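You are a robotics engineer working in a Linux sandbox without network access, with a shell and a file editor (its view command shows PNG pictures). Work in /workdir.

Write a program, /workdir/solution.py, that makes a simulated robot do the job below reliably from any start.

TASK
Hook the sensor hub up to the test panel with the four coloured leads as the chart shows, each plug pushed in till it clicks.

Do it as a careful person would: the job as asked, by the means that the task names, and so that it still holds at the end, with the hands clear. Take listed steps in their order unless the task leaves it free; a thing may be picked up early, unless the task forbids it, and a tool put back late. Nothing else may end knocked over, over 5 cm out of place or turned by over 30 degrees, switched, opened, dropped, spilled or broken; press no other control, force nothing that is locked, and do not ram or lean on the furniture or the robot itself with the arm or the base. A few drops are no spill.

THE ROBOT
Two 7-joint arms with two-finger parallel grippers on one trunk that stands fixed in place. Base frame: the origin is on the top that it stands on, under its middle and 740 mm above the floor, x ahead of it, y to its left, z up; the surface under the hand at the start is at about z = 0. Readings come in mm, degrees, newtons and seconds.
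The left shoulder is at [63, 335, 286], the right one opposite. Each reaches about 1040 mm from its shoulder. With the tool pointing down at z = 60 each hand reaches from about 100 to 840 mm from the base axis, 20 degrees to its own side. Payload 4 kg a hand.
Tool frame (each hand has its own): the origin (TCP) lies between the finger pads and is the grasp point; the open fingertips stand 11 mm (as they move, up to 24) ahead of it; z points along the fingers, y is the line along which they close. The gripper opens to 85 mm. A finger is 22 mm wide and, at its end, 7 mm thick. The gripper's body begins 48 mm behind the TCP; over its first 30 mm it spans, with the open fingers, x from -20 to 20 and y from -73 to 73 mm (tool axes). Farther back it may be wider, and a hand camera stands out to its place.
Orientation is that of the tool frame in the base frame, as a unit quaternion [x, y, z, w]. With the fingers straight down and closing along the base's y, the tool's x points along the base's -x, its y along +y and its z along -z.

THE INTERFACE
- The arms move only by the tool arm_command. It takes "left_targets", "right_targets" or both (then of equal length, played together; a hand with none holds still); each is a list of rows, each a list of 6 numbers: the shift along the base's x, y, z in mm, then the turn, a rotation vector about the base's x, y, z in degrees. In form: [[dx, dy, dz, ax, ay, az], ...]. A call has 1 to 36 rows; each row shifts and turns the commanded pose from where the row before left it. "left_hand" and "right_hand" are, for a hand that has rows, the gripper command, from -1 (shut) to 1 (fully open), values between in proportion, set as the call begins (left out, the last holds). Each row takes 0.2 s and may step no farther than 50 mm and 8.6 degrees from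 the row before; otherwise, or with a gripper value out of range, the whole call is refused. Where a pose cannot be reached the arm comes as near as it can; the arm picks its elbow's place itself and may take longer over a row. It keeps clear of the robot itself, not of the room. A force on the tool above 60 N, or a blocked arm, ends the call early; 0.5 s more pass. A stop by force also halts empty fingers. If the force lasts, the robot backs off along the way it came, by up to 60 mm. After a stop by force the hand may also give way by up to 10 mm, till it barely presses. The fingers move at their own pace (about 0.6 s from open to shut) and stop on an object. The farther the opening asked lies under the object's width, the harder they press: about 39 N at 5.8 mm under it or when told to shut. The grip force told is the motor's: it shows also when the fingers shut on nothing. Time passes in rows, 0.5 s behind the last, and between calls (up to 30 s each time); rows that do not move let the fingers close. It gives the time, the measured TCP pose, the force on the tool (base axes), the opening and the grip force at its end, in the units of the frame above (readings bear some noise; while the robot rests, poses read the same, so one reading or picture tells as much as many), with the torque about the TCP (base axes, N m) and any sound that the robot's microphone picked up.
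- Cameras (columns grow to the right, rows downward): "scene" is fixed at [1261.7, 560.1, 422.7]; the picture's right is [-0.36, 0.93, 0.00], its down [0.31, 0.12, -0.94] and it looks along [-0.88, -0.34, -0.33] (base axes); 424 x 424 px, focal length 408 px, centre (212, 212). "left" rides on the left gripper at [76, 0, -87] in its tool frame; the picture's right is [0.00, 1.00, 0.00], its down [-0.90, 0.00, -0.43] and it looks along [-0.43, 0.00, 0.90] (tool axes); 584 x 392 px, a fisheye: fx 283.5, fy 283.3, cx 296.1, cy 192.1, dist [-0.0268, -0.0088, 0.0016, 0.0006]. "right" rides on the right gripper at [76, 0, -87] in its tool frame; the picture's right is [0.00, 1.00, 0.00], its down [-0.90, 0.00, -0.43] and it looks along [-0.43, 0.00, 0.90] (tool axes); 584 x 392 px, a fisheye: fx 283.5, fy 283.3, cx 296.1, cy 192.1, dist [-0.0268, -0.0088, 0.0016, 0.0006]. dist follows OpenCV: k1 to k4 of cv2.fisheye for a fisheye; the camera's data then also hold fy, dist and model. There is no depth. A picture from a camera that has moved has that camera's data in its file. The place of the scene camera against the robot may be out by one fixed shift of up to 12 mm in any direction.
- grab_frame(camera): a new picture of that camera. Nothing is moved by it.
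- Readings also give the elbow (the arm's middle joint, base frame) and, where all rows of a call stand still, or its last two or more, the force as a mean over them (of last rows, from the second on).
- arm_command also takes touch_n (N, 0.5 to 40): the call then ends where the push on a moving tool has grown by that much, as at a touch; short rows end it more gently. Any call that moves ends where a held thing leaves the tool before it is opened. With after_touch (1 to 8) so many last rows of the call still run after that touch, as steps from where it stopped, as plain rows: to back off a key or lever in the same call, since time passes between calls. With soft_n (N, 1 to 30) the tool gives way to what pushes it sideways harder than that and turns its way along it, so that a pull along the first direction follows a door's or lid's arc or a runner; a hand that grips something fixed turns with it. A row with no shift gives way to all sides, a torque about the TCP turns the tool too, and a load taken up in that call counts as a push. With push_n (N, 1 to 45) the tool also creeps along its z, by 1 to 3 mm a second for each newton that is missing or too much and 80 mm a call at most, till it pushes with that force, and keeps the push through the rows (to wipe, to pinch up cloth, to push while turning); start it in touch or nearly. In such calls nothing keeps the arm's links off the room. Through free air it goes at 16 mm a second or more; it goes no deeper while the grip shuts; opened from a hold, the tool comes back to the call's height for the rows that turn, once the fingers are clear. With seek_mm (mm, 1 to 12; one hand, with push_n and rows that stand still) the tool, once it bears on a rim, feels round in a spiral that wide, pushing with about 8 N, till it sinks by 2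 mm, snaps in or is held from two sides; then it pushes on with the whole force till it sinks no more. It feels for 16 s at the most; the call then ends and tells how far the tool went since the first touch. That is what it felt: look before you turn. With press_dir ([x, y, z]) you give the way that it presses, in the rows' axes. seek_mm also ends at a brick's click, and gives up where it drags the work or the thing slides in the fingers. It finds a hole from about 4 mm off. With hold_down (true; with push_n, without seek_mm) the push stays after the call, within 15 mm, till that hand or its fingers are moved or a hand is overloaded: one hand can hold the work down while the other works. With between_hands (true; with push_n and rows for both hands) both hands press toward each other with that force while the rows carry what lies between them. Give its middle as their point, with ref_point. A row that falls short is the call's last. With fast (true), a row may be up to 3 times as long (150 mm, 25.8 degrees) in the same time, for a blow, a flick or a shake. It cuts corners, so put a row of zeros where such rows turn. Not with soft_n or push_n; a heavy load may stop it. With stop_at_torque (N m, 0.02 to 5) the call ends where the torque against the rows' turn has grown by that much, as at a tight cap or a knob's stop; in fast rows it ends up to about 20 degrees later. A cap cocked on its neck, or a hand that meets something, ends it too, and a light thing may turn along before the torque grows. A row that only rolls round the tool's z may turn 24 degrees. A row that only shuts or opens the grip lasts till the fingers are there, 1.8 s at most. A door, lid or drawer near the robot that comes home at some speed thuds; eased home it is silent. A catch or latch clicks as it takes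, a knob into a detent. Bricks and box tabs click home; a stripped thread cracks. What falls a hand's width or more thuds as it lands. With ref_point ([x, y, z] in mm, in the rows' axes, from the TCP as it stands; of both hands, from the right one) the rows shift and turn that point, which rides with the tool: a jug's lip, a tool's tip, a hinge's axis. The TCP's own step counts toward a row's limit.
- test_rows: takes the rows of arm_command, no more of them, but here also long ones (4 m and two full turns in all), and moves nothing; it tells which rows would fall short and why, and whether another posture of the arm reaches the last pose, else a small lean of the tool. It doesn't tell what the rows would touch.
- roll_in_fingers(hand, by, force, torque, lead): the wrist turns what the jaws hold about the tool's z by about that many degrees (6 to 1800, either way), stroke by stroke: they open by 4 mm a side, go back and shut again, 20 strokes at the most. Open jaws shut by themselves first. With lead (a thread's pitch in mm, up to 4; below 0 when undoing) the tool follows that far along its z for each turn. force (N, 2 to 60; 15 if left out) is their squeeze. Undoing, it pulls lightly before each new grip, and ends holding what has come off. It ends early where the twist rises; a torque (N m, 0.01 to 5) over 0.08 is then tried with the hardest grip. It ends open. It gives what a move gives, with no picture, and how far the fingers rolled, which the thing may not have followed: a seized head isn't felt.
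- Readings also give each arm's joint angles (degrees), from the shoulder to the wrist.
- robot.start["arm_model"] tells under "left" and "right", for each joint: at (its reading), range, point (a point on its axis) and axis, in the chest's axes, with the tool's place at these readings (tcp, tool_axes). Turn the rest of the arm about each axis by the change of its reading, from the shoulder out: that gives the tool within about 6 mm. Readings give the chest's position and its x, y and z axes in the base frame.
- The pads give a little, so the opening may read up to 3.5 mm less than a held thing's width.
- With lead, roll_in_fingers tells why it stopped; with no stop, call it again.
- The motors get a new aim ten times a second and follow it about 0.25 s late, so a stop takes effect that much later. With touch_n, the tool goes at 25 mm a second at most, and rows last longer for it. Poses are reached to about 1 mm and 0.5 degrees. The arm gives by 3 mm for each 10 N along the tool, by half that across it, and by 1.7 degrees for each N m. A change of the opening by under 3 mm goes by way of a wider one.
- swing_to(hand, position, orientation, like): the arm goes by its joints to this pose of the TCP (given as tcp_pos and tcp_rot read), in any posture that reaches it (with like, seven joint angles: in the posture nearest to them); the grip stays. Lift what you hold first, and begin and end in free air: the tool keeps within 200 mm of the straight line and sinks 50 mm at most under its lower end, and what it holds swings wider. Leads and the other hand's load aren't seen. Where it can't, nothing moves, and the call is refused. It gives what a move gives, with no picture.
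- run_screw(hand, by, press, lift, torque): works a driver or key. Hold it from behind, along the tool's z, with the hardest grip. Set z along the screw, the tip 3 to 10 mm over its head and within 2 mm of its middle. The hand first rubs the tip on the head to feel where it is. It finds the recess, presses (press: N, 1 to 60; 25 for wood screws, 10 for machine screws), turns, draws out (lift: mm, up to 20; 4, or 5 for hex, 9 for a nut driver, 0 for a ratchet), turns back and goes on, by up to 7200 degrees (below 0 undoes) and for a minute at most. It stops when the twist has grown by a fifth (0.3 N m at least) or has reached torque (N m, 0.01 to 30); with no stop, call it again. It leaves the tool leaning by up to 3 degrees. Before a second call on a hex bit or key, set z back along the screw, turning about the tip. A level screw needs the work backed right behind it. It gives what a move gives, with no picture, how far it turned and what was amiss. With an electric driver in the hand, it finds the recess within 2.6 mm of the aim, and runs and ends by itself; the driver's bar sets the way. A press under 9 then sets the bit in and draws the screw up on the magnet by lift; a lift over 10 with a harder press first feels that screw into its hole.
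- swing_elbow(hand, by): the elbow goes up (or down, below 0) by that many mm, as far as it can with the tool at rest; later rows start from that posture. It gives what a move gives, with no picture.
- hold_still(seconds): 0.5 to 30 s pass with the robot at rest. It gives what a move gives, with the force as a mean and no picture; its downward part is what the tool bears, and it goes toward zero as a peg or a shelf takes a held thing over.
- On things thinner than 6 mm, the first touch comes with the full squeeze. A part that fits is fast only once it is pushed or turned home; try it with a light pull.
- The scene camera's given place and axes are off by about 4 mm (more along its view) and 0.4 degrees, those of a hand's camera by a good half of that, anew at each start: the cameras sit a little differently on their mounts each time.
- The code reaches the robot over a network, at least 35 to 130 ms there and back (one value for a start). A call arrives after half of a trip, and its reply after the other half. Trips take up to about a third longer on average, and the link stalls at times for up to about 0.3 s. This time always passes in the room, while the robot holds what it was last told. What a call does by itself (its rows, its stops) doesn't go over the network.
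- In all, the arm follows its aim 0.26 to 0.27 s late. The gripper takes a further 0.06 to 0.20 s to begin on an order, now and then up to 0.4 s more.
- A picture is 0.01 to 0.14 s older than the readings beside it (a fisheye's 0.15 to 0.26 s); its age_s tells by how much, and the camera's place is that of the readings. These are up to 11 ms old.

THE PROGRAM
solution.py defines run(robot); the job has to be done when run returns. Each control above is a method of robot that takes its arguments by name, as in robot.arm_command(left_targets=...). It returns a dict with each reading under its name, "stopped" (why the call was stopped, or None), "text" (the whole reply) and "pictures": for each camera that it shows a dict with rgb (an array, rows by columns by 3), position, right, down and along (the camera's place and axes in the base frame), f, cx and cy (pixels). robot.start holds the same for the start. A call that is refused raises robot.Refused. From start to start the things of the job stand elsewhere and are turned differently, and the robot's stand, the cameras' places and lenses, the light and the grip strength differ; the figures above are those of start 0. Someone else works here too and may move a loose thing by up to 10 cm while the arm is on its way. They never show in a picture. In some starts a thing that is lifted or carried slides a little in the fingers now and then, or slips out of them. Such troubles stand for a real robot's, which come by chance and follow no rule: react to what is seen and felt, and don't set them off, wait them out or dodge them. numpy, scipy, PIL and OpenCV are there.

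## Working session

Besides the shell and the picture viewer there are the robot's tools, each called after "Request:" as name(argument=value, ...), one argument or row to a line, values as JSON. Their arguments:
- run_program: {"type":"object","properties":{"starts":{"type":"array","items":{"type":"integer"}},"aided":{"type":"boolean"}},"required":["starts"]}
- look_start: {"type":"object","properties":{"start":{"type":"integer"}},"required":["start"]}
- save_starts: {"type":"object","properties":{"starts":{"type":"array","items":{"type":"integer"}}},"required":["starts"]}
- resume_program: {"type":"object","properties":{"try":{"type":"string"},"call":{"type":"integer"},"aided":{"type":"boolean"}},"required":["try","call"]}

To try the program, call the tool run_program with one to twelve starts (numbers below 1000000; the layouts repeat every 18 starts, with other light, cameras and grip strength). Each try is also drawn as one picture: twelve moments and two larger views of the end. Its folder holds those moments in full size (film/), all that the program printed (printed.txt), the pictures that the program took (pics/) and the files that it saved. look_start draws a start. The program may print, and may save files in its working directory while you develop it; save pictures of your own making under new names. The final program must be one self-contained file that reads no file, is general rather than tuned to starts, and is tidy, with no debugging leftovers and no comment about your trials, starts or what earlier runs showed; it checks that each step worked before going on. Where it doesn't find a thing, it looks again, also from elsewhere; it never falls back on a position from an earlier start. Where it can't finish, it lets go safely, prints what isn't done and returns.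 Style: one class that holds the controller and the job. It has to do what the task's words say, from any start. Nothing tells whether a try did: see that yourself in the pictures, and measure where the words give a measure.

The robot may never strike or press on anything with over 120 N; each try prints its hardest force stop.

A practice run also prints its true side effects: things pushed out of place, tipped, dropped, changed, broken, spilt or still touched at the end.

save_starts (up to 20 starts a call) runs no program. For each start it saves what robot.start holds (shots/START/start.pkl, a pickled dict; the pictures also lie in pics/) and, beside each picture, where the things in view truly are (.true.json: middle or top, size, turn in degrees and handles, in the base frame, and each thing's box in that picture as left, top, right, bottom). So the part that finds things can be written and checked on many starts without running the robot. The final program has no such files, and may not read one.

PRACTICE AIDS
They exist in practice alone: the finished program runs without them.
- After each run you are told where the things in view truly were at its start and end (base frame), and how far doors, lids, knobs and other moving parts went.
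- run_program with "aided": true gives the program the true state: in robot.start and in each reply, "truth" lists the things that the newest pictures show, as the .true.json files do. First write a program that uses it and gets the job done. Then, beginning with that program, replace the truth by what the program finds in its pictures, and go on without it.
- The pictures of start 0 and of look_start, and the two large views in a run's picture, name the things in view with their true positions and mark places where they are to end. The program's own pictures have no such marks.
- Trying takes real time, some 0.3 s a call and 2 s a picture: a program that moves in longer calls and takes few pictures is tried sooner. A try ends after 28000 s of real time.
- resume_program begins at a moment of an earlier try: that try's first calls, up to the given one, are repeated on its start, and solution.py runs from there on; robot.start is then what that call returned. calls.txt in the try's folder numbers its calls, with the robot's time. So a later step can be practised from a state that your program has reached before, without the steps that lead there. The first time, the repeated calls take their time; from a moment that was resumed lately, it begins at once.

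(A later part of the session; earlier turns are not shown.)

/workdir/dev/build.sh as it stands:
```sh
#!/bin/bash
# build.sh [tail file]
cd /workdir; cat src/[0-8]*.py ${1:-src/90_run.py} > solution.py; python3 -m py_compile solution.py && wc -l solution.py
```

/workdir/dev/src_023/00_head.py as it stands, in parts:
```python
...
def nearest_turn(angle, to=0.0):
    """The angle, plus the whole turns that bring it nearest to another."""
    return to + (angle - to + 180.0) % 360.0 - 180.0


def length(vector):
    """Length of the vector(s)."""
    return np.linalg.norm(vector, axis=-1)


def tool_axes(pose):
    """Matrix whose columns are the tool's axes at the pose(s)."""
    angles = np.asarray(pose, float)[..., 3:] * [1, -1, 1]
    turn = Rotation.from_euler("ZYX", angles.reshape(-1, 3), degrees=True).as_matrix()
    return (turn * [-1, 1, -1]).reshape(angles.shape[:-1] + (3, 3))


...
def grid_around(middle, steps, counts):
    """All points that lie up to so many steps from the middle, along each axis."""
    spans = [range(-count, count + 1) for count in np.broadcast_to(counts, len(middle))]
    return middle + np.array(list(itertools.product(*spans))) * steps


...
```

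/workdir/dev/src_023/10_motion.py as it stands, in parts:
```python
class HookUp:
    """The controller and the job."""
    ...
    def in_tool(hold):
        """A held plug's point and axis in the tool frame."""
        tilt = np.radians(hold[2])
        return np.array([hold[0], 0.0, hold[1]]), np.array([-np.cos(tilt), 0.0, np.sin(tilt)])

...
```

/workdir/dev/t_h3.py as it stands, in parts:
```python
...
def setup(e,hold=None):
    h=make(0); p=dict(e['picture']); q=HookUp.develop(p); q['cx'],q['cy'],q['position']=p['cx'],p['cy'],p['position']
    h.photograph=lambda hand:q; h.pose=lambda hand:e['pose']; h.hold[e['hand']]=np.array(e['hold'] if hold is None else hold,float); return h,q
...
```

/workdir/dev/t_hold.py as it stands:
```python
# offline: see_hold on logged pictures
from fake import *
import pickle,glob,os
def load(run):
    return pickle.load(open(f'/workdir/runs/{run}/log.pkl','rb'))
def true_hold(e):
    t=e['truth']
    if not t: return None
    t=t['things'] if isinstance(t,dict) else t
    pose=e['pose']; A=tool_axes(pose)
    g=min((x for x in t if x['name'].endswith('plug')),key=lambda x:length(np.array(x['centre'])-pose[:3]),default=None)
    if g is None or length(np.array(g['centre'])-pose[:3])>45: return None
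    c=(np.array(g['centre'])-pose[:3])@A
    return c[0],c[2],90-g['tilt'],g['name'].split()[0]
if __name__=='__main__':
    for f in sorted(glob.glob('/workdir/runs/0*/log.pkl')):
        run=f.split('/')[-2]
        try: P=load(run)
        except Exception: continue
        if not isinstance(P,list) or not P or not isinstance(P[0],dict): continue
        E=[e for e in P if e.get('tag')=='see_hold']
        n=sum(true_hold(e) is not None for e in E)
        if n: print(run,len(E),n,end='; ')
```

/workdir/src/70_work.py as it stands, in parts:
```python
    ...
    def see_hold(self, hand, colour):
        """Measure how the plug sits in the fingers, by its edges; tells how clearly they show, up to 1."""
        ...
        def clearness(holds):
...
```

Request:
run_program(
  starts=[72016,90034,90016,90033,90015,41019,41007,90004,90009,26,5,22],
  aided=true,
)

```text
start 72016: the program ran to its end; ended at 1254 s after 563 calls; force stops 0; side effects: none; picture: runs/026_start72016/film.png
truly, at the start (base frame, mm): green lead middle [288.0, -463.0, 3.0]; green plug middle [103.0, -261.0, 8.0], turned 46.0 degrees; green plug middle [471.0, -667.0, 8.0], turned 46.0 degrees; yellow lead middle [401.0, -362.0, 3.0]; yellow plug middle [181.0, -190.0, 8.0], turned 53.0 degrees; yellow plug middle [625.0, -530.0, 8.0], turned 52.0 degrees; purple lead middle [242.0, -274.0, 3.0]; purple plug middle [44.0, -85.0, 8.0], turned 98.0 degrees; purple plug middle [438.0, -465.0, 8.0], turned 63.0 degrees; orange lead middle [426.0, -357.0, 4.0]; orange plug middle [263.0, -131.0, 8.0], turned 37.0 degrees; orange plug middle [591.0, -578.0, 8.0], turned -127.0 degrees; hook-up chart middle [484.0, -27.0, 133.0], turned -41.0 degrees
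truly, at the end (base frame, mm): green lead middle [365.0, -340.0, 21.0]; green plug middle [319.0, -172.0, 52.0], turned -47.0 degrees; green plug middle [528.0, -383.0, 51.0], turned -93.0 degrees; yellow lead middle [292.0, -317.0, 24.0]; yellow plug middle [254.0, -108.0, 52.0], turned 91.0 degrees; yellow plug middle [496.0, -349.0, 52.0], turned -46.0 degrees; purple lead middle [284.0, -287.0, 29.0]; purple plug middle [352.0, -205.0, 52.0], turned -42.0 degrees; purple plug middle [463.0, -317.0, 52.0], turned -73.0 degrees; orange lead middle [265.0, -276.0, 33.0]; orange plug middle [287.0, -141.0, 52.0], turned 138.0 degrees; orange plug middle [431.0, -285.0, 52.0], turned -45.0 degrees
from the left, the hub takes yellow orange green purple and the panel orange purple yellow green
orange clicked into the hub
yellow clicked into the hub
purple clicked into the panel
orange clicked into the panel
yellow clicked into the panel
green clicked into the panel
purple clicked into the hub
green clicked into the hub
done: all four leads are plugged in at both ends

start 90034: the program ran to its end; ended at 783 s after 364 calls; force stops 0; side effects: none; picture: runs/026_start90034/film.png
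truly, at the start (base frame, mm): green lead middle [287.0, -463.0, 3.0]; green plug middle [102.0, -261.0, 8.0], turned 46.0 degrees; green plug middle [470.0, -667.0, 8.0], turned 46.0 degrees; yellow lead middle [401.0, -362.0, 3.0]; yellow plug middle [181.0, -190.0, 8.0], turned 53.0 degrees; yellow plug middle [625.0, -530.0, 8.0], turned 52.0 degrees; purple lead middle [242.0, -274.0, 3.0]; purple plug middle [44.0, -85.0, 8.0], turned 98.0 degrees; purple plug middle [438.0, -466.0, 8.0], turned 63.0 degrees; orange lead middle [426.0, -357.0, 4.0]; orange plug middle [263.0, -132.0, 8.0], turned 36.0 degrees; orange plug middle [590.0, -578.0, 8.0], turned -127.0 degrees; hook-up chart middle [484.0, -27.0, 133.0], turned -41.0 degrees
truly, at the end (base frame, mm): green lead middle [335.0, -370.0, 24.0]; green plug middle [320.0, -173.0, 51.0], turned 118.0 degrees; green plug middle [528.0, -383.0, 51.0], turned -135.0 degrees; yellow lead middle [302.0, -318.0, 22.0]; yellow plug middle [254.0, -108.0, 51.0], turned -16.0 degrees; yellow plug middle [496.0, -349.0, 52.0], turned -45.0 degrees; purple lead middle [287.0, -315.0, 26.0]; purple plug middle [351.0, -205.0, 51.0], turned -36.0 degrees; purple plug middle [463.0, -318.0, 51.0], turned -164.0 degrees; orange lead middle [293.0, -328.0, 27.0]; orange plug middle [287.0, -140.0, 51.0], turned -49.0 degrees; orange plug middle [431.0, -285.0, 51.0], turned -22.0 degrees
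from the left, the hub takes yellow orange green purple and the panel orange purple yellow green
orange clicked into the hub
green clicked into the hub
purple clicked into the panel
yellow clicked into the hub
yellow clicked into the panel
orange clicked into the panel
purple clicked into the hub
green clicked into the panel
done: all four leads are plugged in at both ends

start 90016: the program ran to its end; ended at 798 s after 378 calls; force stops 0; side effects: none; picture: runs/026_start90016/film.png
truly, at the start (base frame, mm): green lead middle [287.0, -463.0, 3.0]; green plug middle [102.0, -261.0, 8.0], turned 46.0 degrees; green plug middle [470.0, -667.0, 8.0], turned 46.0 degrees; yellow lead middle [401.0, -362.0, 3.0]; yellow plug middle [181.0, -190.0, 8.0], turned 53.0 degrees; yellow plug middle [625.0, -530.0, 8.0], turned 52.0 degrees; purple lead middle [242.0, -274.0, 3.0]; purple plug middle [44.0, -85.0, 8.0], turned 98.0 degrees; purple plug middle [438.0, -466.0, 8.0], turned 63.0 degrees; orange lead middle [426.0, -357.0, 4.0]; orange plug middle [263.0, -132.0, 8.0], turned 36.0 degrees; orange plug middle [590.0, -578.0, 8.0], turned -127.0 degrees; hook-up chart middle [484.0, -27.0, 133.0], turned -41.0 degrees
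truly, at the end (base frame, mm): green lead middle [339.0, -371.0, 23.0]; green plug middle [319.0, -173.0, 52.0], turned -37.0 degrees; green plug middle [529.0, -383.0, 52.0], turned -140.0 degrees; yellow lead middle [304.0, -319.0, 21.0]; yellow plug middle [254.0, -108.0, 51.0], turned 13.0 degrees; yellow plug middle [496.0, -350.0, 51.0], turned -49.0 degrees; purple lead middle [292.0, -289.0, 29.0]; purple plug middle [352.0, -205.0, 53.0], turned -50.0 degrees; purple plug middle [463.0, -317.0, 51.0], turned 158.0 degrees; orange lead middle [245.0, -287.0, 25.0]; orange plug middle [287.0, -141.0, 51.0], turned 136.0 degrees; orange plug middle [430.0, -285.0, 51.0], turned 139.0 degrees
from the left, the hub takes yellow orange green purple and the panel orange purple yellow green
orange clicked into the hub
green clicked into the hub
yellow clicked into the hub
purple clicked into the panel
orange clicked into the panel
yellow clicked into the panel
purple clicked into the hub
green clicked into the panel
done: all four leads are plugged in at both ends

start 90033: the program ran to its end; ended at 867 s after 387 calls; force stops 0; side effects: none; picture: runs/026_start90033/film.png
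truly, at the start (base frame, mm): green lead middle [318.0, -465.0, 3.0]; green plug middle [116.0, -282.0, 8.0], turned 41.0 degrees; green plug middle [519.0, -651.0, 8.0], turned 33.0 degrees; yellow lead middle [217.0, -347.0, 4.0]; yellow plug middle [32.0, -139.0, 8.0], turned 35.0 degrees; yellow plug middle [391.0, -561.0, 8.0], turned -131.0 degrees; purple lead middle [322.0, -363.0, 3.0]; purple plug middle [134.0, -164.0, 8.0], turned 115.0 degrees; purple plug middle [510.0, -563.0, 8.0], turned 68.0 degrees; orange lead middle [454.0, -352.0, 3.0]; orange plug middle [241.0, -170.0, 8.0], turned 54.0 degrees; orange plug middle [668.0, -532.0, 8.0], turned 60.0 degrees; hook-up chart middle [600.0, -96.0, 133.0], turned -51.0 degrees
truly, at the end (base frame, mm): green lead middle [330.0, -348.0, 35.0]; green plug middle [320.0, -173.0, 51.0], turned -46.0 degrees; green plug middle [528.0, -382.0, 51.0], turned -50.0 degrees; yellow lead middle [291.0, -317.0, 22.0]; yellow plug middle [254.0, -109.0, 51.0], turned -39.0 degrees; yellow plug middle [496.0, -349.0, 52.0], turned -158.0 degrees; purple lead middle [351.0, -320.0, 49.0]; purple plug middle [352.0, -205.0, 52.0], turned -18.0 degrees; purple plug middle [464.0, -317.0, 52.0], turned -47.0 degrees; orange lead middle [357.0, -317.0, 24.0]; orange plug middle [287.0, -141.0, 51.0], turned 126.0 degrees; orange plug middle [431.0, -285.0, 51.0], turned -129.0 degrees
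from the left, the hub takes yellow orange green purple and the panel orange purple yellow green
orange clicked into the hub
purple clicked into the hub
purple clicked into the panel
green clicked into the hub
yellow clicked into the panel
green clicked into the panel
yellow clicked into the hub
orange clicked into the panel
done: all four leads are plugged in at both ends

start 90015: the program ran to its end; ended at 829 s after 373 calls; force stops 0; side effects: none; picture: runs/026_start90015/film.png
truly, at the start (base frame, mm): green lead middle [318.0, -465.0, 3.0]; green plug middle [116.0, -282.0, 8.0], turned 41.0 degrees; green plug middle [519.0, -651.0, 8.0], turned 33.0 degrees; yellow lead middle [217.0, -347.0, 4.0]; yellow plug middle [32.0, -139.0, 8.0], turned 35.0 degrees; yellow plug middle [391.0, -561.0, 8.0], turned -131.0 degrees; purple lead middle [322.0, -363.0, 3.0]; purple plug middle [134.0, -164.0, 8.0], turned 115.0 degrees; purple plug middle [510.0, -563.0, 8.0], turned 68.0 degrees; orange lead middle [454.0, -352.0, 3.0]; orange plug middle [241.0, -170.0, 8.0], turned 54.0 degrees; orange plug middle [668.0, -532.0, 8.0], turned 60.0 degrees; hook-up chart middle [600.0, -96.0, 133.0], turned -51.0 degrees
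truly, at the end (base frame, mm): green lead middle [326.0, -345.0, 28.0]; green plug middle [319.0, -173.0, 51.0], turned 134.0 degrees; green plug middle [529.0, -382.0, 51.0], turned 134.0 degrees; yellow lead middle [285.0, -303.0, 19.0]; yellow plug middle [254.0, -109.0, 51.0], turned -41.0 degrees; yellow plug middle [496.0, -350.0, 51.0], turned -178.0 degrees; purple lead middle [342.0, -344.0, 23.0]; purple plug middle [352.0, -205.0, 51.0], turned 10.0 degrees; purple plug middle [464.0, -317.0, 52.0], turned -59.0 degrees; orange lead middle [332.0, -300.0, 19.0]; orange plug middle [286.0, -140.0, 52.0], turned -48.0 degrees; orange plug middle [431.0, -286.0, 52.0], turned -47.0 degrees
from the left, the hub takes yellow orange green purple and the panel orange purple yellow green
orange clicked into the hub
purple clicked into the hub
yellow clicked into the panel
orange clicked into the panel
purple clicked into the panel
green clicked into the panel
yellow clicked into the hub
green clicked into the hub
done: all four leads are plugged in at both ends

start 41019: the program ran to its end; ended at 965 s after 459 calls; force stops 0; side effects: none; picture: runs/026_start41019/film.png
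truly, at the start (base frame, mm): green lead middle [318.0, -465.0, 3.0]; green plug middle [116.0, -282.0, 8.0], turned 41.0 degrees; green plug middle [519.0, -651.0, 8.0], turned 33.0 degrees; yellow lead middle [217.0, -347.0, 4.0]; yellow plug middle [32.0, -139.0, 8.0], turned 35.0 degrees; yellow plug middle [391.0, -561.0, 8.0], turned -131.0 degrees; purple lead middle [322.0, -363.0, 3.0]; purple plug middle [134.0, -164.0, 8.0], turned 115.0 degrees; purple plug middle [510.0, -563.0, 8.0], turned 68.0 degrees; orange lead middle [454.0, -352.0, 3.0]; orange plug middle [241.0, -170.0, 8.0], turned 54.0 degrees; orange plug middle [668.0, -532.0, 8.0], turned 60.0 degrees; hook-up chart middle [600.0, -96.0, 133.0], turned -51.0 degrees
truly, at the end (base frame, mm): green lead middle [329.0, -359.0, 29.0]; green plug middle [319.0, -173.0, 51.0], turned 138.0 degrees; green plug middle [529.0, -382.0, 51.0], turned 133.0 degrees; yellow lead middle [282.0, -297.0, 30.0]; yellow plug middle [254.0, -107.0, 52.0], turned -42.0 degrees; yellow plug middle [496.0, -349.0, 51.0], turned -138.0 degrees; purple lead middle [330.0, -350.0, 23.0]; purple plug middle [352.0, -205.0, 51.0], turned 76.0 degrees; purple plug middle [464.0, -317.0, 52.0], turned -47.0 degrees; orange lead middle [310.0, -303.0, 23.0]; orange plug middle [287.0, -141.0, 51.0], turned 127.0 degrees; orange plug middle [431.0, -285.0, 52.0], turned 149.0 degrees
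from the left, the hub takes yellow orange green purple and the panel orange purple yellow green
orange clicked into the hub
purple clicked into the hub
purple clicked into the panel
yellow clicked into the panel
green clicked into the hub
orange clicked into the panel
yellow clicked into the hub
green clicked into the panel
done: all four leads are plugged in at both ends

start 41007: the program ran to its end; ended at 863 s after 373 calls; force stops 0; side effects: none; picture: runs/026_start41007/film.png
truly, at the start (base frame, mm): green lead middle [378.0, -421.0, 3.0]; green plug middle [199.0, -214.0, 8.0], turned 44.0 degrees; green plug middle [556.0, -630.0, 8.0], turned 45.0 degrees; yellow lead middle [285.0, -391.0, 3.0]; yellow plug middle [92.0, -188.0, 8.0], turned 48.0 degrees; yellow plug middle [480.0, -592.0, 8.0], turned 54.0 degrees; purple lead middle [449.0, -321.0, 3.0]; purple plug middle [264.0, -119.0, 8.0], turned 114.0 degrees; purple plug middle [632.0, -525.0, 8.0], turned 67.0 degrees; orange lead middle [375.0, -288.0, 3.0]; orange plug middle [189.0, -80.0, 8.0], turned 46.0 degrees; orange plug middle [563.0, -496.0, 8.0], turned 52.0 degrees; hook-up chart middle [540.0, -81.0, 133.0], turned -45.0 degrees
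truly, at the end (base frame, mm): green lead middle [331.0, -358.0, 26.0]; green plug middle [319.0, -173.0, 51.0], turned -5.0 degrees; green plug middle [528.0, -382.0, 52.0], turned -92.0 degrees; yellow lead middle [287.0, -310.0, 23.0]; yellow plug middle [254.0, -108.0, 51.0], turned -40.0 degrees; yellow plug middle [496.0, -350.0, 52.0], turned -43.0 degrees; purple lead middle [368.0, -351.0, 35.0]; purple plug middle [463.0, -317.0, 51.0], turned 135.0 degrees; purple plug middle [352.0, -205.0, 52.0], turned -44.0 degrees; orange lead middle [336.0, -273.0, 24.0]; orange plug middle [287.0, -140.0, 51.0], turned -10.0 degrees; orange plug middle [431.0, -284.0, 52.0], turned -47.0 degrees
from the left, the hub takes yellow orange green purple and the panel orange purple yellow green
green clicked into the hub
orange clicked into the hub
orange clicked into the panel
yellow clicked into the hub
yellow clicked into the panel
purple clicked into the panel
green clicked into the panel
purple clicked into the hub
done: all four leads are plugged in at both ends

start 90004: the program ran to its end; ended at 1203 s after 509 calls; force stops 0; side effects: none; picture: runs/026_start90004/film.png
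truly, at the start (base frame, mm): green lead middle [344.0, -482.0, 3.0]; green plug middle [138.0, -301.0, 8.0], turned 52.0 degrees; green plug middle [548.0, -665.0, 8.0], turned 53.0 degrees; yellow lead middle [224.0, -297.0, 3.0]; yellow plug middle [4.0, -123.0, 8.0], turned 56.0 degrees; yellow plug middle [444.0, -471.0, 8.0], turned 62.0 degrees; purple lead middle [282.0, -221.0, 4.0]; purple plug middle [77.0, -39.0, 8.0], turned -148.0 degrees; purple plug middle [494.0, -392.0, 8.0], turned -34.0 degrees; orange lead middle [387.0, -300.0, 3.0]; orange plug middle [216.0, -79.0, 8.0], turned 56.0 degrees; orange plug middle [559.0, -521.0, 8.0], turned 158.0 degrees; hook-up chart middle [596.0, -111.0, 133.0], turned -37.0 degrees
truly, at the end (base frame, mm): green lead middle [376.0, -321.0, 25.0]; green plug middle [319.0, -173.0, 51.0], turned -33.0 degrees; green plug middle [528.0, -382.0, 51.0], turned -48.0 degrees; yellow lead middle [284.0, -299.0, 23.0]; yellow plug middle [254.0, -108.0, 51.0], turned -8.0 degrees; yellow plug middle [496.0, -349.0, 51.0], turned -117.0 degrees; purple lead middle [305.0, -361.0, 24.0]; purple plug middle [352.0, -206.0, 51.0], turned 133.0 degrees; purple plug middle [464.0, -317.0, 51.0], turned 140.0 degrees; orange lead middle [368.0, -260.0, 23.0]; orange plug middle [287.0, -140.0, 52.0], turned -44.0 degrees; orange plug middle [431.0, -285.0, 51.0], turned -93.0 degrees
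from the left, the hub takes yellow orange green purple and the panel orange purple yellow green
orange clicked into the hub
purple clicked into the hub
green clicked into the panel
yellow clicked into the panel
orange clicked into the panel
green clicked into the hub
yellow clicked into the hub
purple clicked into the panel
done: all four leads are plugged in at both ends

start 90009: the program ran to its end; ended at 966 s after 412 calls; force stops 0; side effects: none; picture: runs/026_start90009/film.png
truly, at the start (base frame, mm): green lead middle [198.0, -302.0, 4.0]; green plug middle [-20.0, -136.0, 8.0], turned -115.0 degrees; green plug middle [399.0, -485.0, 8.0], turned 36.0 degrees; yellow lead middle [310.0, -433.0, 3.0]; yellow plug middle [127.0, -227.0, 8.0], turned -104.0 degrees; yellow plug middle [494.0, -643.0, 8.0], turned 28.0 degrees; purple lead middle [427.0, -324.0, 4.0]; purple plug middle [239.0, -127.0, 8.0], turned 41.0 degrees; purple plug middle [600.0, -536.0, 8.0], turned -138.0 degrees; orange lead middle [342.0, -194.0, 3.0]; orange plug middle [177.0, 27.0, 8.0], turned 27.0 degrees; orange plug middle [487.0, -424.0, 8.0], turned -135.0 degrees; hook-up chart middle [611.0, -157.0, 133.0], turned -52.0 degrees
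truly, at the end (base frame, mm): green lead middle [348.0, -366.0, 24.0]; green plug middle [320.0, -173.0, 52.0], turned 136.0 degrees; green plug middle [528.0, -383.0, 51.0], turned 134.0 degrees; yellow lead middle [301.0, -318.0, 28.0]; yellow plug middle [255.0, -108.0, 51.0], turned 154.0 degrees; yellow plug middle [496.0, -349.0, 52.0], turned 132.0 degrees; purple lead middle [374.0, -380.0, 29.0]; purple plug middle [352.0, -205.0, 51.0], turned -45.0 degrees; purple plug middle [463.0, -317.0, 51.0], turned -43.0 degrees; orange lead middle [298.0, -212.0, 24.0]; orange plug middle [287.0, -140.0, 52.0], turned -43.0 degrees; orange plug middle [431.0, -285.0, 51.0], turned -132.0 degrees
from the left, the hub takes yellow orange green purple and the panel orange purple yellow green
purple clicked into the hub
green clicked into the hub
orange clicked into the panel
yellow clicked into the hub
orange clicked into the hub
yellow clicked into the panel
green clicked into the panel
purple clicked into the panel
done: all four leads are plugged in at both ends

start 26: the program ran to its end; ended at 619 s after 292 calls; force stops 0; side effects: none; picture: runs/026_start26/film.png
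truly, at the start (base frame, mm): green lead middle [538.0, 39.0, 3.0]; green plug middle [367.0, -176.0, 8.0], turned 145.0 degrees; green plug middle [711.0, 251.0, 8.0], turned 146.0 degrees; yellow lead middle [561.0, 126.0, 3.0]; yellow plug middle [359.0, -68.0, 8.0], turned 138.0 degrees; yellow plug middle [762.0, 321.0, 8.0], turned 144.0 degrees; purple lead middle [519.0, 256.0, 3.0]; purple plug middle [343.0, 46.0, 8.0], turned -149.0 degrees; purple plug middle [696.0, 465.0, 8.0], turned 165.0 degrees; orange lead middle [364.0, 210.0, 3.0]; orange plug middle [153.0, 25.0, 8.0], turned 136.0 degrees; orange plug middle [573.0, 396.0, 8.0], turned 142.0 degrees; hook-up chart middle [307.0, 497.0, 133.0], turned 38.0 degrees
truly, at the end (base frame, mm): green lead middle [504.0, 203.0, 24.0]; green plug middle [314.0, 177.0, 51.0], turned 93.0 degrees; green plug middle [524.0, 386.0, 52.0], turned -136.0 degrees; yellow lead middle [459.0, 152.0, 21.0]; yellow plug middle [250.0, 113.0, 51.0], turned 126.0 degrees; yellow plug middle [491.0, 354.0, 51.0], turned 39.0 degrees; purple lead middle [509.0, 230.0, 27.0]; purple plug middle [346.0, 210.0, 52.0], turned 55.0 degrees; purple plug middle [459.0, 321.0, 51.0], turned 41.0 degrees; orange lead middle [413.0, 153.0, 22.0]; orange plug middle [281.0, 145.0, 52.0], turned 46.0 degrees; orange plug middle [426.0, 289.0, 51.0], turned -106.0 degrees; hook-up chart middle [307.0, 497.0, 133.0], turned 38.0 degrees
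from the left, the hub takes yellow orange green purple and the panel orange purple yellow green
purple clicked into the hub
yellow clicked into the hub
green clicked into the panel
orange clicked into the panel
orange clicked into the hub
green clicked into the hub
yellow clicked into the panel
purple clicked into the panel
done: all four leads are plugged in at both ends

start 5: the program ran to its end; ended at 740 s after 342 calls; force stops 0; side effects: none; picture: runs/026_start5/film.png
truly, at the start (base frame, mm): green lead middle [221.0, 323.0, 4.0]; green plug middle [447.0, 475.0, 8.0], turned -55.0 degrees; green plug middle [-15.0, 184.0, 8.0], turned 123.0 degrees; yellow lead middle [354.0, 430.0, 5.0]; yellow plug middle [566.0, 612.0, 8.0], turned 105.0 degrees; yellow plug middle [141.0, 247.0, 8.0], turned -135.0 degrees; purple lead middle [307.0, 368.0, 4.0]; purple plug middle [492.0, 569.0, 8.0], turned -128.0 degrees; purple plug middle [124.0, 164.0, 8.0], turned -39.0 degrees; orange lead middle [355.0, 290.0, 3.0]; orange plug middle [570.0, 469.0, 8.0], turned -46.0 degrees; orange plug middle [140.0, 110.0, 8.0], turned -40.0 degrees; hook-up chart middle [586.0, 66.0, 133.0], turned -137.0 degrees
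truly, at the end (base frame, mm): green lead middle [264.0, 294.0, 23.0]; green plug middle [464.0, 317.0, 52.0], turned -133.0 degrees; green plug middle [255.0, 108.0, 52.0], turned -136.0 degrees; yellow lead middle [344.0, 339.0, 20.0]; yellow plug middle [529.0, 382.0, 53.0], turned 173.0 degrees; yellow plug middle [287.0, 140.0, 52.0], turned 104.0 degrees; purple lead middle [297.0, 288.0, 25.0]; purple plug middle [431.0, 285.0, 51.0], turned -131.0 degrees; purple plug middle [319.0, 173.0, 52.0], turned -167.0 degrees; orange lead middle [347.0, 316.0, 24.0]; orange plug middle [496.0, 350.0, 51.0], turned -138.0 degrees; orange plug middle [351.0, 206.0, 52.0], turned 159.0 degrees
from the left, the hub takes yellow orange green purple and the panel orange purple yellow green
yellow clicked into the panel
purple clicked into the panel
green clicked into the hub
orange clicked into the panel
orange clicked into the hub
purple clicked into the hub
yellow clicked into the hub
green clicked into the panel
done: all four leads are plugged in at both ends

start 22: the program ran to its end; ended at 1120 s after 475 calls; force stops 0; side effects: none; picture: runs/026_start22/film.png
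truly, at the start (base frame, mm): green lead middle [344.0, -482.0, 3.0]; green plug middle [138.0, -301.0, 8.0], turned 52.0 degrees; green plug middle [548.0, -665.0, 8.0], turned 53.0 degrees; yellow lead middle [224.0, -297.0, 3.0]; yellow plug middle [4.0, -123.0, 8.0], turned 56.0 degrees; yellow plug middle [444.0, -471.0, 8.0], turned 62.0 degrees; purple lead middle [282.0, -221.0, 4.0]; purple plug middle [77.0, -39.0, 8.0], turned -148.0 degrees; purple plug middle [494.0, -392.0, 8.0], turned -34.0 degrees; orange lead middle [387.0, -300.0, 3.0]; orange plug middle [216.0, -79.0, 8.0], turned 56.0 degrees; orange plug middle [559.0, -521.0, 8.0], turned 158.0 degrees; hook-up chart middle [596.0, -111.0, 133.0], turned -37.0 degrees
truly, at the end (base frame, mm): green lead middle [336.0, -371.0, 23.0]; green plug middle [319.0, -173.0, 51.0], turned -40.0 degrees; green plug middle [529.0, -382.0, 50.0], turned -52.0 degrees; yellow lead middle [286.0, -292.0, 27.0]; yellow plug middle [254.0, -108.0, 51.0], turned -1.0 degrees; yellow plug middle [496.0, -349.0, 51.0], turned -178.0 degrees; purple lead middle [290.0, -291.0, 31.0]; purple plug middle [352.0, -205.0, 53.0], turned -62.0 degrees; purple plug middle [464.0, -317.0, 52.0], turned 171.0 degrees; orange lead middle [335.0, -293.0, 22.0]; orange plug middle [287.0, -140.0, 52.0], turned -45.0 degrees; orange plug middle [431.0, -285.0, 52.0], turned 134.0 degrees
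from the left, the hub takes yellow orange green purple and the panel orange purple yellow green
purple clicked into the panel
yellow clicked into the panel
orange clicked into the panel
green clicked into the hub
orange clicked into the hub
yellow clicked into the hub
green clicked into the panel
purple clicked into the hub
done: all four leads are plugged in at both ends
```

```bash
cd /workdir; dev/build.sh; python3 dev/ins.py 26; cd dev; python3 dg.py 026_start72016,026_start90004,026_start22,026_start41019,026_start41007,026_start90016,026_start90034
cat > t_h4.py <<'E'
from t_hold import *
import re
for pre in sys.argv[1:]:
    R=[]
    for f in sorted(glob.glob(f'/workdir/runs/{pre}*/log.pkl')):
        run=f.split('/')[-2]; E=[e for e in load(run) if e['tag']=='see_hold']
        L=[l for l in open(f[:-3]+'txt') if l.split()[2]=='see_hold']
        for e,l in zip(E,L):
            t=true_hold(e)
            if t is None: continue
            h=np.array(eval(re.search(r'(\[.*?\])',l)[1])); p,a=HookUp.in_tool(h); tilt=abs(np.degrees(np.arcsin((tool_axes(e['pose'])@a)[2])))
            R.append((h[0]-t[0],h[1]-t[1],tilt-t[2],float(l.split()[6]),abs(h[2])>90))
            if abs(R[-1][2])>5 or np.hypot(*R[-1][:2])>2.5: print('  ',run,l.split()[0],np.round(R[-1],2),h)
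    R=np.array(R)
    for rev in (0,1):
        r=R[R[:,4]==rev]; print(pre,'rev',rev,len(r),'mean',r[:,:4].mean(0).round(2),'sd',r[:,:4].std(0).round(2),'min clear',np.sort(r[:,3])[:4])
E
python3 t_h4.py 026
```

```text
1358 solution.py
103 attempts 96 ok
026_start22 257.7 r p 0 0.75 [10.4, 19.7, 179.9] (3.8, 5.8, -7.5) 16.4 [61.0, -4.0] 14 MISS
026_start22 295.4 r p 1 0.7 [6.2, 16.3, 189.9] (2.9, 1.7, -1.2) 16.3 [61.0, 2.0] 9 MISS
026_start22 322.3 r p 2 0.67 [3.3, 13.6, 194.9] None None [0, 0] 0 MISS
026_start41019 400.0 l g 0 0.57 [-10.9, 15.5, -2.3] (2.9, 1.8, 3.2) 16.5 [68.5, 2.5] 9 MISS
026_start41019 426.3 l g 1 0.58 [-10.3, 14.4, -7.0] (3.4, 2.1, 6.4) 16.5 [67.1, 1.5] 9 MISS
026_start41019 461.3 l g 2 0.57 [-9.7, 13.7, -7.4] (2.7, 1.5, 3.9) 16.1 [70.7, -6.1] 9 MISS
026_start41019 611.5 l g 0 0.54 [-10.3, 14.8, 6.3] (3.6, 1.8, 4.3) 16.4 [64.5, 11.0] 14 MISS
026_start41019 642.6 l g 1 0.6 [-7.7, 12.7, 13.5] (1.6, 1.2, 0.2) 16.4 [57.7, 22.0] 11 IN
15.6 1 1.0 9.0
15.8 10 1.0 9.0
16.0 23 0.96 8.9
16.2 17 0.94 7.9
16.4 36 0.89 9.3
16.6 9 1.0 9.6
16.8 5 1.0 9.4
17.0 1 1.0 6.0
== 026_start72016 17
0 68#35 p5 oc0(-14,39) >(91,145) r6.5 h6 c0.5 d0 d2 pulled
2 222#102 p12 gc0(-81,230) >(-24,92) r5.7/32/0 h13 c1.9 d0 d2 pulled
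3 276#127 p15 gP0(-88,186) l0.9 h16 c2.0 d0 s17:.38[-9,24,26] d-2
4 345#156 p19 pc1(-311,147) >(-369,285) l6.7 h20 c0.3 d0 d-3 pulled
5 424#184 p22 gc0(16,74) >(116,74) r6.4 h23 c0.7 d0 d-0 pulled
7 546#244 p29 gc0(238,160) >(276,68) r8.4 h30 c0.0 d-1 d15 pulled
8 608#270 p32 yc1(208,78) >(128,272) r2.1 h33 c0.5 d0 d-2 pulled
9 671#296 p35 gc0(45,101) >(-104,101) r5.1/15/0 h36 c1.6 d0 d-0 pulled
15 1115#495 p58 gP0(-164,192) l1.1/15/0 h59 c12.2 d-1 CARRY! CARRY! d7
== 026_start90004 16
0 68#35 p5 pP1(172,47) >(279,153) r4.6/0/-12 h6 NOHOVER
1 124#53 p8 pc1(-24,80) >(56,274) r5.2/15/0 h9 c1.0 d-0 d2 pulled
2 203#79 p11 pP1(163,115) >(163,265) r1.4 h12 c0.7 d0 d2 pulled
3 281#103 p14 oP0(-244,23) >(-138,129) r4.5/-32/12 h15 c3.8 d-1 d-3 pulled
4 365#132 p17 gc0(128,214) >(-19,65) r6.1 h18 c0.0 d0 d-1 pulled twisted
5 446#162 p20 gP0(-133,269) >(-343,269) l3.8/32/0 h21 NOHOVER
10 828#331 p39 gc0(-85,129) >(-62,74) l4.8 h40 c0.5 d0 d48 pulled
14 1106#460 p54 pc1(-44,161) >(165,161) r15.5/-15/0 h55 NOHOVER
== 026_start22 12
0 69#35 p5 pc1(-66,80) >(-136,150) l5.8 h6 c0.3 d0 d-0 pulled
1 143#60 p8 oP0(-245,21) >(-245,121) r3.5/-15/12 h9 c2.9 d-0 d0 pulled
2 207#83 p11 pP1(83,59) r3.0/0/12 h12 h13 c3.8 d0 s14:.75[10,20,180] MISS s15:.70[6,16,190] MISS s16:.67[3,14,195] MISS d0
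6 636#257 p30 pc0(-307,122) >(-251,145) l3.6 h31 c0.3 d0 d7 pulled
== 026_start41019 11
3 309#145 p17 gc0(-93,235) >(-55,143) r6.8/32/0 h18 c2.5 d0 d0 pulled
4 370#173 p20 gP0(-123,170) l0.1 h21 c0.1 d0 s22:.57[-11,16,-2] MISS s23:.58[-10,14,-7] MISS s24:.57[-10,14,-7] MISS d1
6 586#270 p30 gP0(-161,134) l0.1 h31 c0.1 d-0 s32:.54[-10,15,6] MISS s33:.60[-8,13,14] IN
9 844#399 p43 gc1(247,189) >(187,189) r0.7 h44 c0.3 d0 d1 pulled
== 026_start41007 10
1 151#71 p9 pc0(260,40) >(408,189) r9.6 h10 c0.3 d0 d-1 pulled
2 214#96 p12 pc0(116,88) >(310,168) r3.1 h13 c0.0 d0 d4 pulled
== 026_start90016 10
0 70#34 p5 oc0(-14,37) >(91,143) r6.5 h6 c0.8 d0 d2 pulled
2 222#102 p12 gc0(-75,232) >(30,126) r5.5/32/0 h13 c1.9 d0 d1 pulled
== 026_start90034 10
0 70#34 p5 oc0(197,95) >(278,289) r6.6 h6 c0.2 d0 d1 pulled
2 209#96 p12 gc0(-42,230) >(14,91) r5.1/32/0 h13 c1.9 d0 d2 pulled
   026_start22 257.7 [-1.98  2.64 12.54  0.75  1.  ] [ 10.4  19.7 179.9]
   026_start22 295.4 [-2.17  2.56 31.63  0.7   1.  ] [  6.2  16.3 189.9]
   026_start22 322.3 [ 0.07  0.39 41.67  0.67  1.  ] [  3.3  13.6 194.9]
   026_start22 395.0 [-0.29  0.37 10.88  0.68  0.  ] [-10.3  17.4  -0.9]
   026_start22 480.2 [0.77 0.08 7.83 0.75 1.  ] [  9.8  16.7 179. ]
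   026_start22 580.2 [ 0.02 -0.2   6.25  0.73  1.  ] [  9.   16.4 177.5]
   026_start22 740.4 [ 0.25  0.76 10.19  0.62  0.  ] [-9.5 26.1 14.4]
   026_start22 830.0 [-1.000e-02  6.600e-01  1.113e+01  6.100e-01  0.000e+00] [-9.3 16.7 -1.3]
   026_start22 921.9 [ 0.09  0.17 10.99  0.63  0.  ] [-9.7 17.  -0.9]
   026_start22 987.4 [ 0.75 -0.15 11.16  0.76  1.  ] [  10.2   15.7 -180.2]
   026_start22 1067.4 [0.23 1.17 8.87 0.66 0.  ] [-2.9 24.8 14.8]
   026_start26 77.9 [ 0.24 -0.06 11.02  0.59  0.  ] [-10.   16.6  -1. ]
   026_start26 145.9 [0.48 0.42 9.71 0.57 0.  ] [-10.3  17.    0.2]
   026_start26 260.8 [ 0.32  0.14 11.32  0.54  0.  ] [-10.1  16.9  -0.9]
   026_start26 318.8 [-0.44  0.41 26.61  0.63  0.  ] [-14.8  18.7 -22.6]
   026_start26 383.8 [-0.52  0.05 11.77  0.56  0.  ] [-10.5  17.2  -1.7]
   026_start26 453.2 [ 0.72  0.43 10.69  0.56  0.  ] [-9.3 16.7 -0.5]
   026_start26 519.5 [-0.02  0.96  9.36  0.6   0.  ] [-9.7 17.2 -0.7]
   026_start26 576.5 [ 0.25  1.01 10.83  0.61  0.  ] [-9.7 16.9 -1. ]
   026_start41007 100.7 [0.18 0.62 9.72 0.52 0.  ] [-10.6  17.2   0.2]
   026_start41007 328.5 [ 0.22 -0.15 10.63  0.53  0.  ] [-9.7 16.7 -0.5]
   026_start41007 412.0 [0.89 0.31 8.67 0.69 1.  ] [   9.9   16.8 -181. ]
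   026_start41007 486.2 [ 0.84  0.25 11.    0.58  0.  ] [-10.3  20.6  -1. ]
   026_start41007 564.5 [0.58 0.43 8.19 0.54 1.  ] [ 11.3  22.4 179.4]
   026_start41007 658.8 [ 0.95 -0.19  9.87  0.71  1.  ] [  10.1   16.4 -180.3]
   026_start41007 734.3 [ 0.83 -0.19  9.05  0.69  1.  ] [   9.7   16.1 -180.7]
   026_start41007 828.4 [ 0.98 -0.44 11.37  0.64  0.  ] [-14.2  15.1 -16.2]
   026_start41019 94.4 [ 0.42  0.03 10.53  0.61  0.  ] [-10.3  20.1  -0.7]
   026_start41019 183.3 [ 1.1  -0.11  7.2   0.64  0.  ] [-10.8  18.    0.8]
   026_start41019 261.4 [ 0.1  -0.33  6.53  0.64  1.  ] [ 10.7  16.5 177.8]
   026_start41019 400.0 [-3.85  2.36  0.13  0.57  0.  ] [-10.9  15.5  -2.3]
   026_start41019 426.3 [-2.67  1.18  7.05  0.58  0.  ] [-10.3  14.4  -7. ]
   026_start41019 461.3 [-1.84  1.46 11.45  0.57  0.  ] [-9.7 13.7 -7.4]
   026_start41019 548.4 [ 0.08 -0.18 10.53  0.71  1.  ] [   8.8   16.7 -180.8]
   026_start41019 611.5 [ -3.95   3.62 -11.59   0.54   0.  ] [-10.3  14.8   6.3]
   026_start41019 642.6 [-2.08  1.76 -3.61  0.6   0.  ] [-7.7 12.7 13.5]
   026_start41019 716.6 [ 0.   -0.35  7.16  0.73  1.  ] [  8.6  16.1 178.5]
   026_start41019 794.2 [ 0.29  0.24 10.99  0.64  0.  ] [-7.9 16.5 -1.1]
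   026_start41019 922.0 [ 0.13  0.38 12.78  0.73  1.  ] [ 10.   15.8 180.8]
   026_start5 106.4 [-0.04  0.36 10.08  0.65  0.  ] [-10.   20.5  -1.1]
   026_start5 245.1 [-0.04 -0.23 11.98  0.66  0.  ] [-10.7  16.9  -1.8]
   026_start5 320.1 [0.5  0.13 8.96 0.72 1.  ] [ 10.7  23.2 179. ]
   026_start5 389.6 [-0.19  0.09 11.54  0.67  0.  ] [-8.9 16.8 -1.6]
   026_start5 454.1 [-0.12  0.33  6.52  0.7   1.  ] [  8.8  16.4 177.9]
   026_start5 532.9 [-0.35  0.27  8.88  0.7   1.  ] [ 11.6  16.4 179.2]
   026_start5 612.0 [0.04 0.02 8.37 0.67 1.  ] [  11.5   16.5 -181.7]
   026_start5 691.5 [ 0.75  0.32 11.24  0.66  0.  ] [-10.3  20.2  -1.5]
   026_start72016 172.1 [-0.17  1.26 11.35  0.55  0.  ] [-11.1  17.1  -1.2]
   026_start72016 309.6 [ -9.97  11.04 -13.37   0.38   0.  ] [-9.4 23.9 26.4]
   026_start72016 510.4 [ 0.96  0.66 11.14  0.56  0.  ] [-10.4  17.1  -1.2]
   026_start72016 764.6 [-0.12 -0.12  9.19  0.64  1.  ] [  10.    21.4 -180.6]
   026_start72016 842.0 [0.51 0.39 8.68 0.67 1.  ] [  9.   21.1 178.7]
   026_start72016 916.1 [0.54 0.14 8.03 0.74 1.  ] [ 10.1  16.3 179.2]
   026_start72016 998.4 [0.41 0.68 9.11 0.67 1.  ] [  10.9   17.2 -180.6]
   026_start72016 1074.0 [0.51 0.68 9.97 0.58 0.  ] [-9.7 20.3 -0.2]
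   026_start72016 1216.7 [-3.3   4.96 -4.36  0.61  0.  ] [-8.6 28.4 22.7]
   026_start90004 531.5 [-0.64  0.2  11.79  0.61  0.  ] [-9.5 17.3 -2. ]
   026_start90004 626.2 [ 0.44  0.56 10.34  0.64  0.  ] [-9.3 16.9 -1.7]
   026_start90004 784.9 [ 1.23  0.06 16.46  0.75  1.  ] [  9.6  17.1 182.2]
   026_start90004 914.3 [ 0.69 -0.07 15.14  0.75  1.  ] [   9.9   16.2 -177.9]
   026_start90004 981.0 [ 0.07  0.98 14.12  0.61  0.  ] [-10.2  21.6  13.1]
   026_start90004 1068.7 [ 0.11 -0.13 11.52  0.61  0.  ] [-10.   16.9  -1.6]
   026_start90004 1171.7 [-0.37  1.08 11.34  0.66  0.  ] [-11.3  16.4  -1.3]
   026_start90009 177.8 [-0.21  0.61 12.12  0.61  0.  ] [-9.4 17.  -2. ]
   026_start90009 399.2 [ 0.43  0.1  10.92  0.62  0.  ] [-8.8 22.3 14.1]
   026_start90009 488.3 [-0.22  0.76 12.34  0.75  1.  ] [  8.6  16.7 180.3]
   026_start90009 578.9 [ 0.35  1.23 11.28  0.63  0.  ] [-8.6 21.1 -1.2]
   026_start90009 671.9 [-0.51  0.73 10.62  0.57  0.  ] [-9.4 17.1 -1. ]
   026_start90009 751.5 [ 0.1  -0.64 14.44  0.77  1.  ] [  8.9  21.6 181.5]
   026_start90009 843.0 [-0.47 -0.11  8.68  0.75  1.  ] [   9.3   16.5 -181.3]
   026_start90015 98.5 [ 0.32 -0.   11.39  0.62  0.  ] [-10.1  20.1  -1.3]
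   026_start90015 282.0 [ 0.39  0.18 13.5   0.64  0.  ] [-11.8  16.2  -2.1]
   026_start90015 359.6 [ 0.72 -0.28  9.5   0.75  1.  ] [  9.9  21.3 179.5]
   026_start90015 450.9 [ 0.22 -0.27  9.08  0.71  1.  ] [   9.5   16.2 -180.9]
   026_start90015 542.9 [ 0.14 -0.03  9.7   0.62  1.  ] [  9.4  16.4 179.9]
   026_start90015 624.5 [ 0.3  -0.2   8.65  0.74  1.  ] [  9.1  16.5 178.8]
   026_start90015 705.2 [ 0.51 -0.77 10.75  0.61  0.  ] [-12.4  20.1  -0.5]
   026_start90015 793.0 [ 0.68 -0.16 11.33  0.64  0.  ] [-10.9  21.8  13.9]
   026_start90016 173.2 [-0.46  0.26 11.34  0.6   0.  ] [-9.3 16.7 -1.3]
   026_start90016 377.8 [ 0.28 -0.23 10.65  0.62  0.  ] [-8.4 20.8 -0.7]
   026_start90016 439.0 [0.43 0.12 9.24 0.75 1.  ] [  9.4  22.3 179.2]
   026_start90016 519.6 [ 0.73  0.46 16.36  0.75  1.  ] [  8.4  16.4 182.3]
   026_start90016 595.1 [0.38 0.3  8.7  0.76 1.  ] [ 10.2  16.5 178.8]
   026_start90016 675.6 [ 0.39 -0.14 11.76  0.62  0.  ] [-9.8 15.7 -1.8]
   026_start90016 751.8 [-0.02  0.56  9.47  0.75  1.  ] [   9.4   16.2 -180.3]
   026_start90033 94.8 [-0.7   0.27 10.9   0.64  0.  ] [-9.3 20.5 -0.9]
   026_start90033 178.8 [ 0.53  0.37 12.09  0.65  0.  ] [-9.2 17.  -2. ]
   026_start90033 268.0 [0.21 0.54 7.58 0.67 1.  ] [ 10.4  16.8 179. ]
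   026_start90033 514.2 [-0.97  0.62  8.5   0.65  0.  ] [-7.9 21.1 -0.5]
   026_start90033 591.8 [ 0.91 -0.24  8.19  0.74  1.  ] [ 10.1  21.3 179.4]
   026_start90033 671.0 [7.000e-02 1.000e-02 1.085e+01 7.400e-01 1.000e+00] [  10.3   16.5 -180.3]
   026_start90033 739.1 [0.65 0.24 9.56 0.62 0.  ] [-11.   20.1   0.3]
   026_start90033 821.1 [-0.13  0.14  8.58  0.72  1.  ] [  10.2   16.8 -181.4]
   026_start90034 171.6 [ 0.11  0.81 10.78  0.61  0.  ] [-10.   21.2  -1.1]
   026_start90034 355.8 [ 0.24 -0.31 11.27  0.72  1.  ] [  10.5   17.1 -179.5]
   026_start90034 426.6 [-0.23  0.26 10.85  0.62  0.  ] [-9.8 20.9 -0.7]
   026_start90034 501.3 [-0.4   0.55  9.83  0.75  1.  ] [  10.5   16.3 -179.9]
   026_start90034 590.5 [0.02 0.36 9.26 0.7  1.  ] [   8.5   16.4 -180.4]
   026_start90034 670.3 [-0.13  0.41 12.1   0.63  0.  ] [-8.3 21.  14.1]
   026_start90034 749.6 [ 0.55 -0.74  9.95  0.74  1.  ] [   9.2   15.9 -180.2]
026 rev 0 59 mean [-0.36  0.79  9.3   0.61] sd [1.65 1.62 5.9  0.05] min clear [0.38 0.52 0.53 0.54]
026 rev 1 45 mean [ 0.21  0.18 10.64  0.72] sd [0.63 0.63 6.36 0.04] min clear [0.54 0.62 0.64 0.64]
```

```bash
cd /workdir/dev; cat > t_h5.py <<'E'
from t_h3 import *
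import re
from multiprocessing import Pool
def truth_of(e):
    t=true_hold(e)
    if t is None: return None
    pitch=e['pose'][4]; rev=abs(e['hold'][2])>90
    return np.array([t[0],t[1],(nearest_turn(180+pitch-t[2],e['hold'][2]) if rev else pitch+t[2])]),t[3]
def cases(pres):
    for pre in pres:
        for f in sorted(glob.glob(f'/workdir/runs/{pre}*/log.pkl')):
            run=f.split('/')[-2]
            for k,e in enumerate(load(run)):
                if e['tag']=='see_hold' and truth_of(e): yield run,k,e
def one(c):
    run,k,e=c; t,col=truth_of(e); h,q=setup(e); cl=h.see_hold(e['hand'],col); est=h.hold[e['hand']]
    G=grid_around(np.r_[t,0],(0.5,0.5,1,0.4),(2,2,2,3)); s=h.clearness(G)
    return run,k,np.array(e['hold']),t,est,cl,s.max()
def nose(h):
    p,a=HookUp.in_tool(h); return (p+26*a)[[0,2]]
if __name__=='__main__':
    with Pool() as p: R=p.map(one,list(cases(sys.argv[1:])))
    E=np.array([np.r_[r[4]-r[3],nose(r[4])-nose(r[3])] for r in R])
    print(len(R),'median',np.median(E,0).round(2),'p90',np.percentile(abs(E),90,axis=0).round(2))
    for r,e in zip(R,E):
        if abs(e[2])>5 or length(e[3:])>2.8 or abs(r[3][2]-r[2][2])>8: print('BAD' if abs(e[2])>5 or length(e[3:])>2.8 else 'ok ',r[0][4:],r[1],'exp',r[2].round(0),'true',r[3].round(0),'est',r[4].round(0),'%.2f at true %.2f'%r[5:7])
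E
nproc; time python3 t_h5.py 025 026
```

```text
2
105 median [ 0.13  0.28 -1.16  0.14  0.24] p90 [1.18 1.36 2.45 1.22 1.2 ]
ok  start90033 0 exp [-9. 17.  0.] true [-4. 12. 19.] est [-6. 13. 16.] 0.65 at true 0.65
BAD start22 14 exp [ 11.  22. 180.] true [ 12.  17. 183.] est [ 10.  20. 180.] 0.75 at true 0.76
BAD start22 15 exp [ 10.  20. 180.] true [  8.  14. 192.] est [  6.  16. 190.] 0.70 at true 0.70
ok  start26 22 exp [-15.  19. -15.] true [-14.  18. -24.] est [-15.  19. -23.] 0.63 at true 0.63
BAD start41019 22 exp [-10.  17.   0.] true [-7. 13. 12.] est [-11.  16.  -2.] 0.57 at true 0.60
BAD start41019 23 exp [-11.  16.  -2.] true [-8. 13. 10.] est [-10.  14.  -7.] 0.58 at true 0.60
BAD start41019 24 exp [-10.  14.  -7.] true [-8. 12.  6.] est [-10.  14.  -7.] 0.57 at true 0.61
BAD start41019 32 exp [-10.  16.  -0.] true [-6. 11. 18.] est [-10.  15.   6.] 0.54 at true 0.59
ok  start41019 33 exp [-10.  15.   6.] true [-6. 11. 17.] est [-8. 13. 14.] 0.60 at true 0.61
BAD start72016 17 exp [-3. 20. 15.] true [ 1. 13. 40.] est [-9. 24. 26.] 0.38 at true 0.33
BAD start72016 63 exp [-8. 28. 15.] true [-5. 23. 27.] est [-9. 28. 23.] 0.61 at true 0.59
real	0m35.774s
user	1m5.728s
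sys	0m1.839s
```

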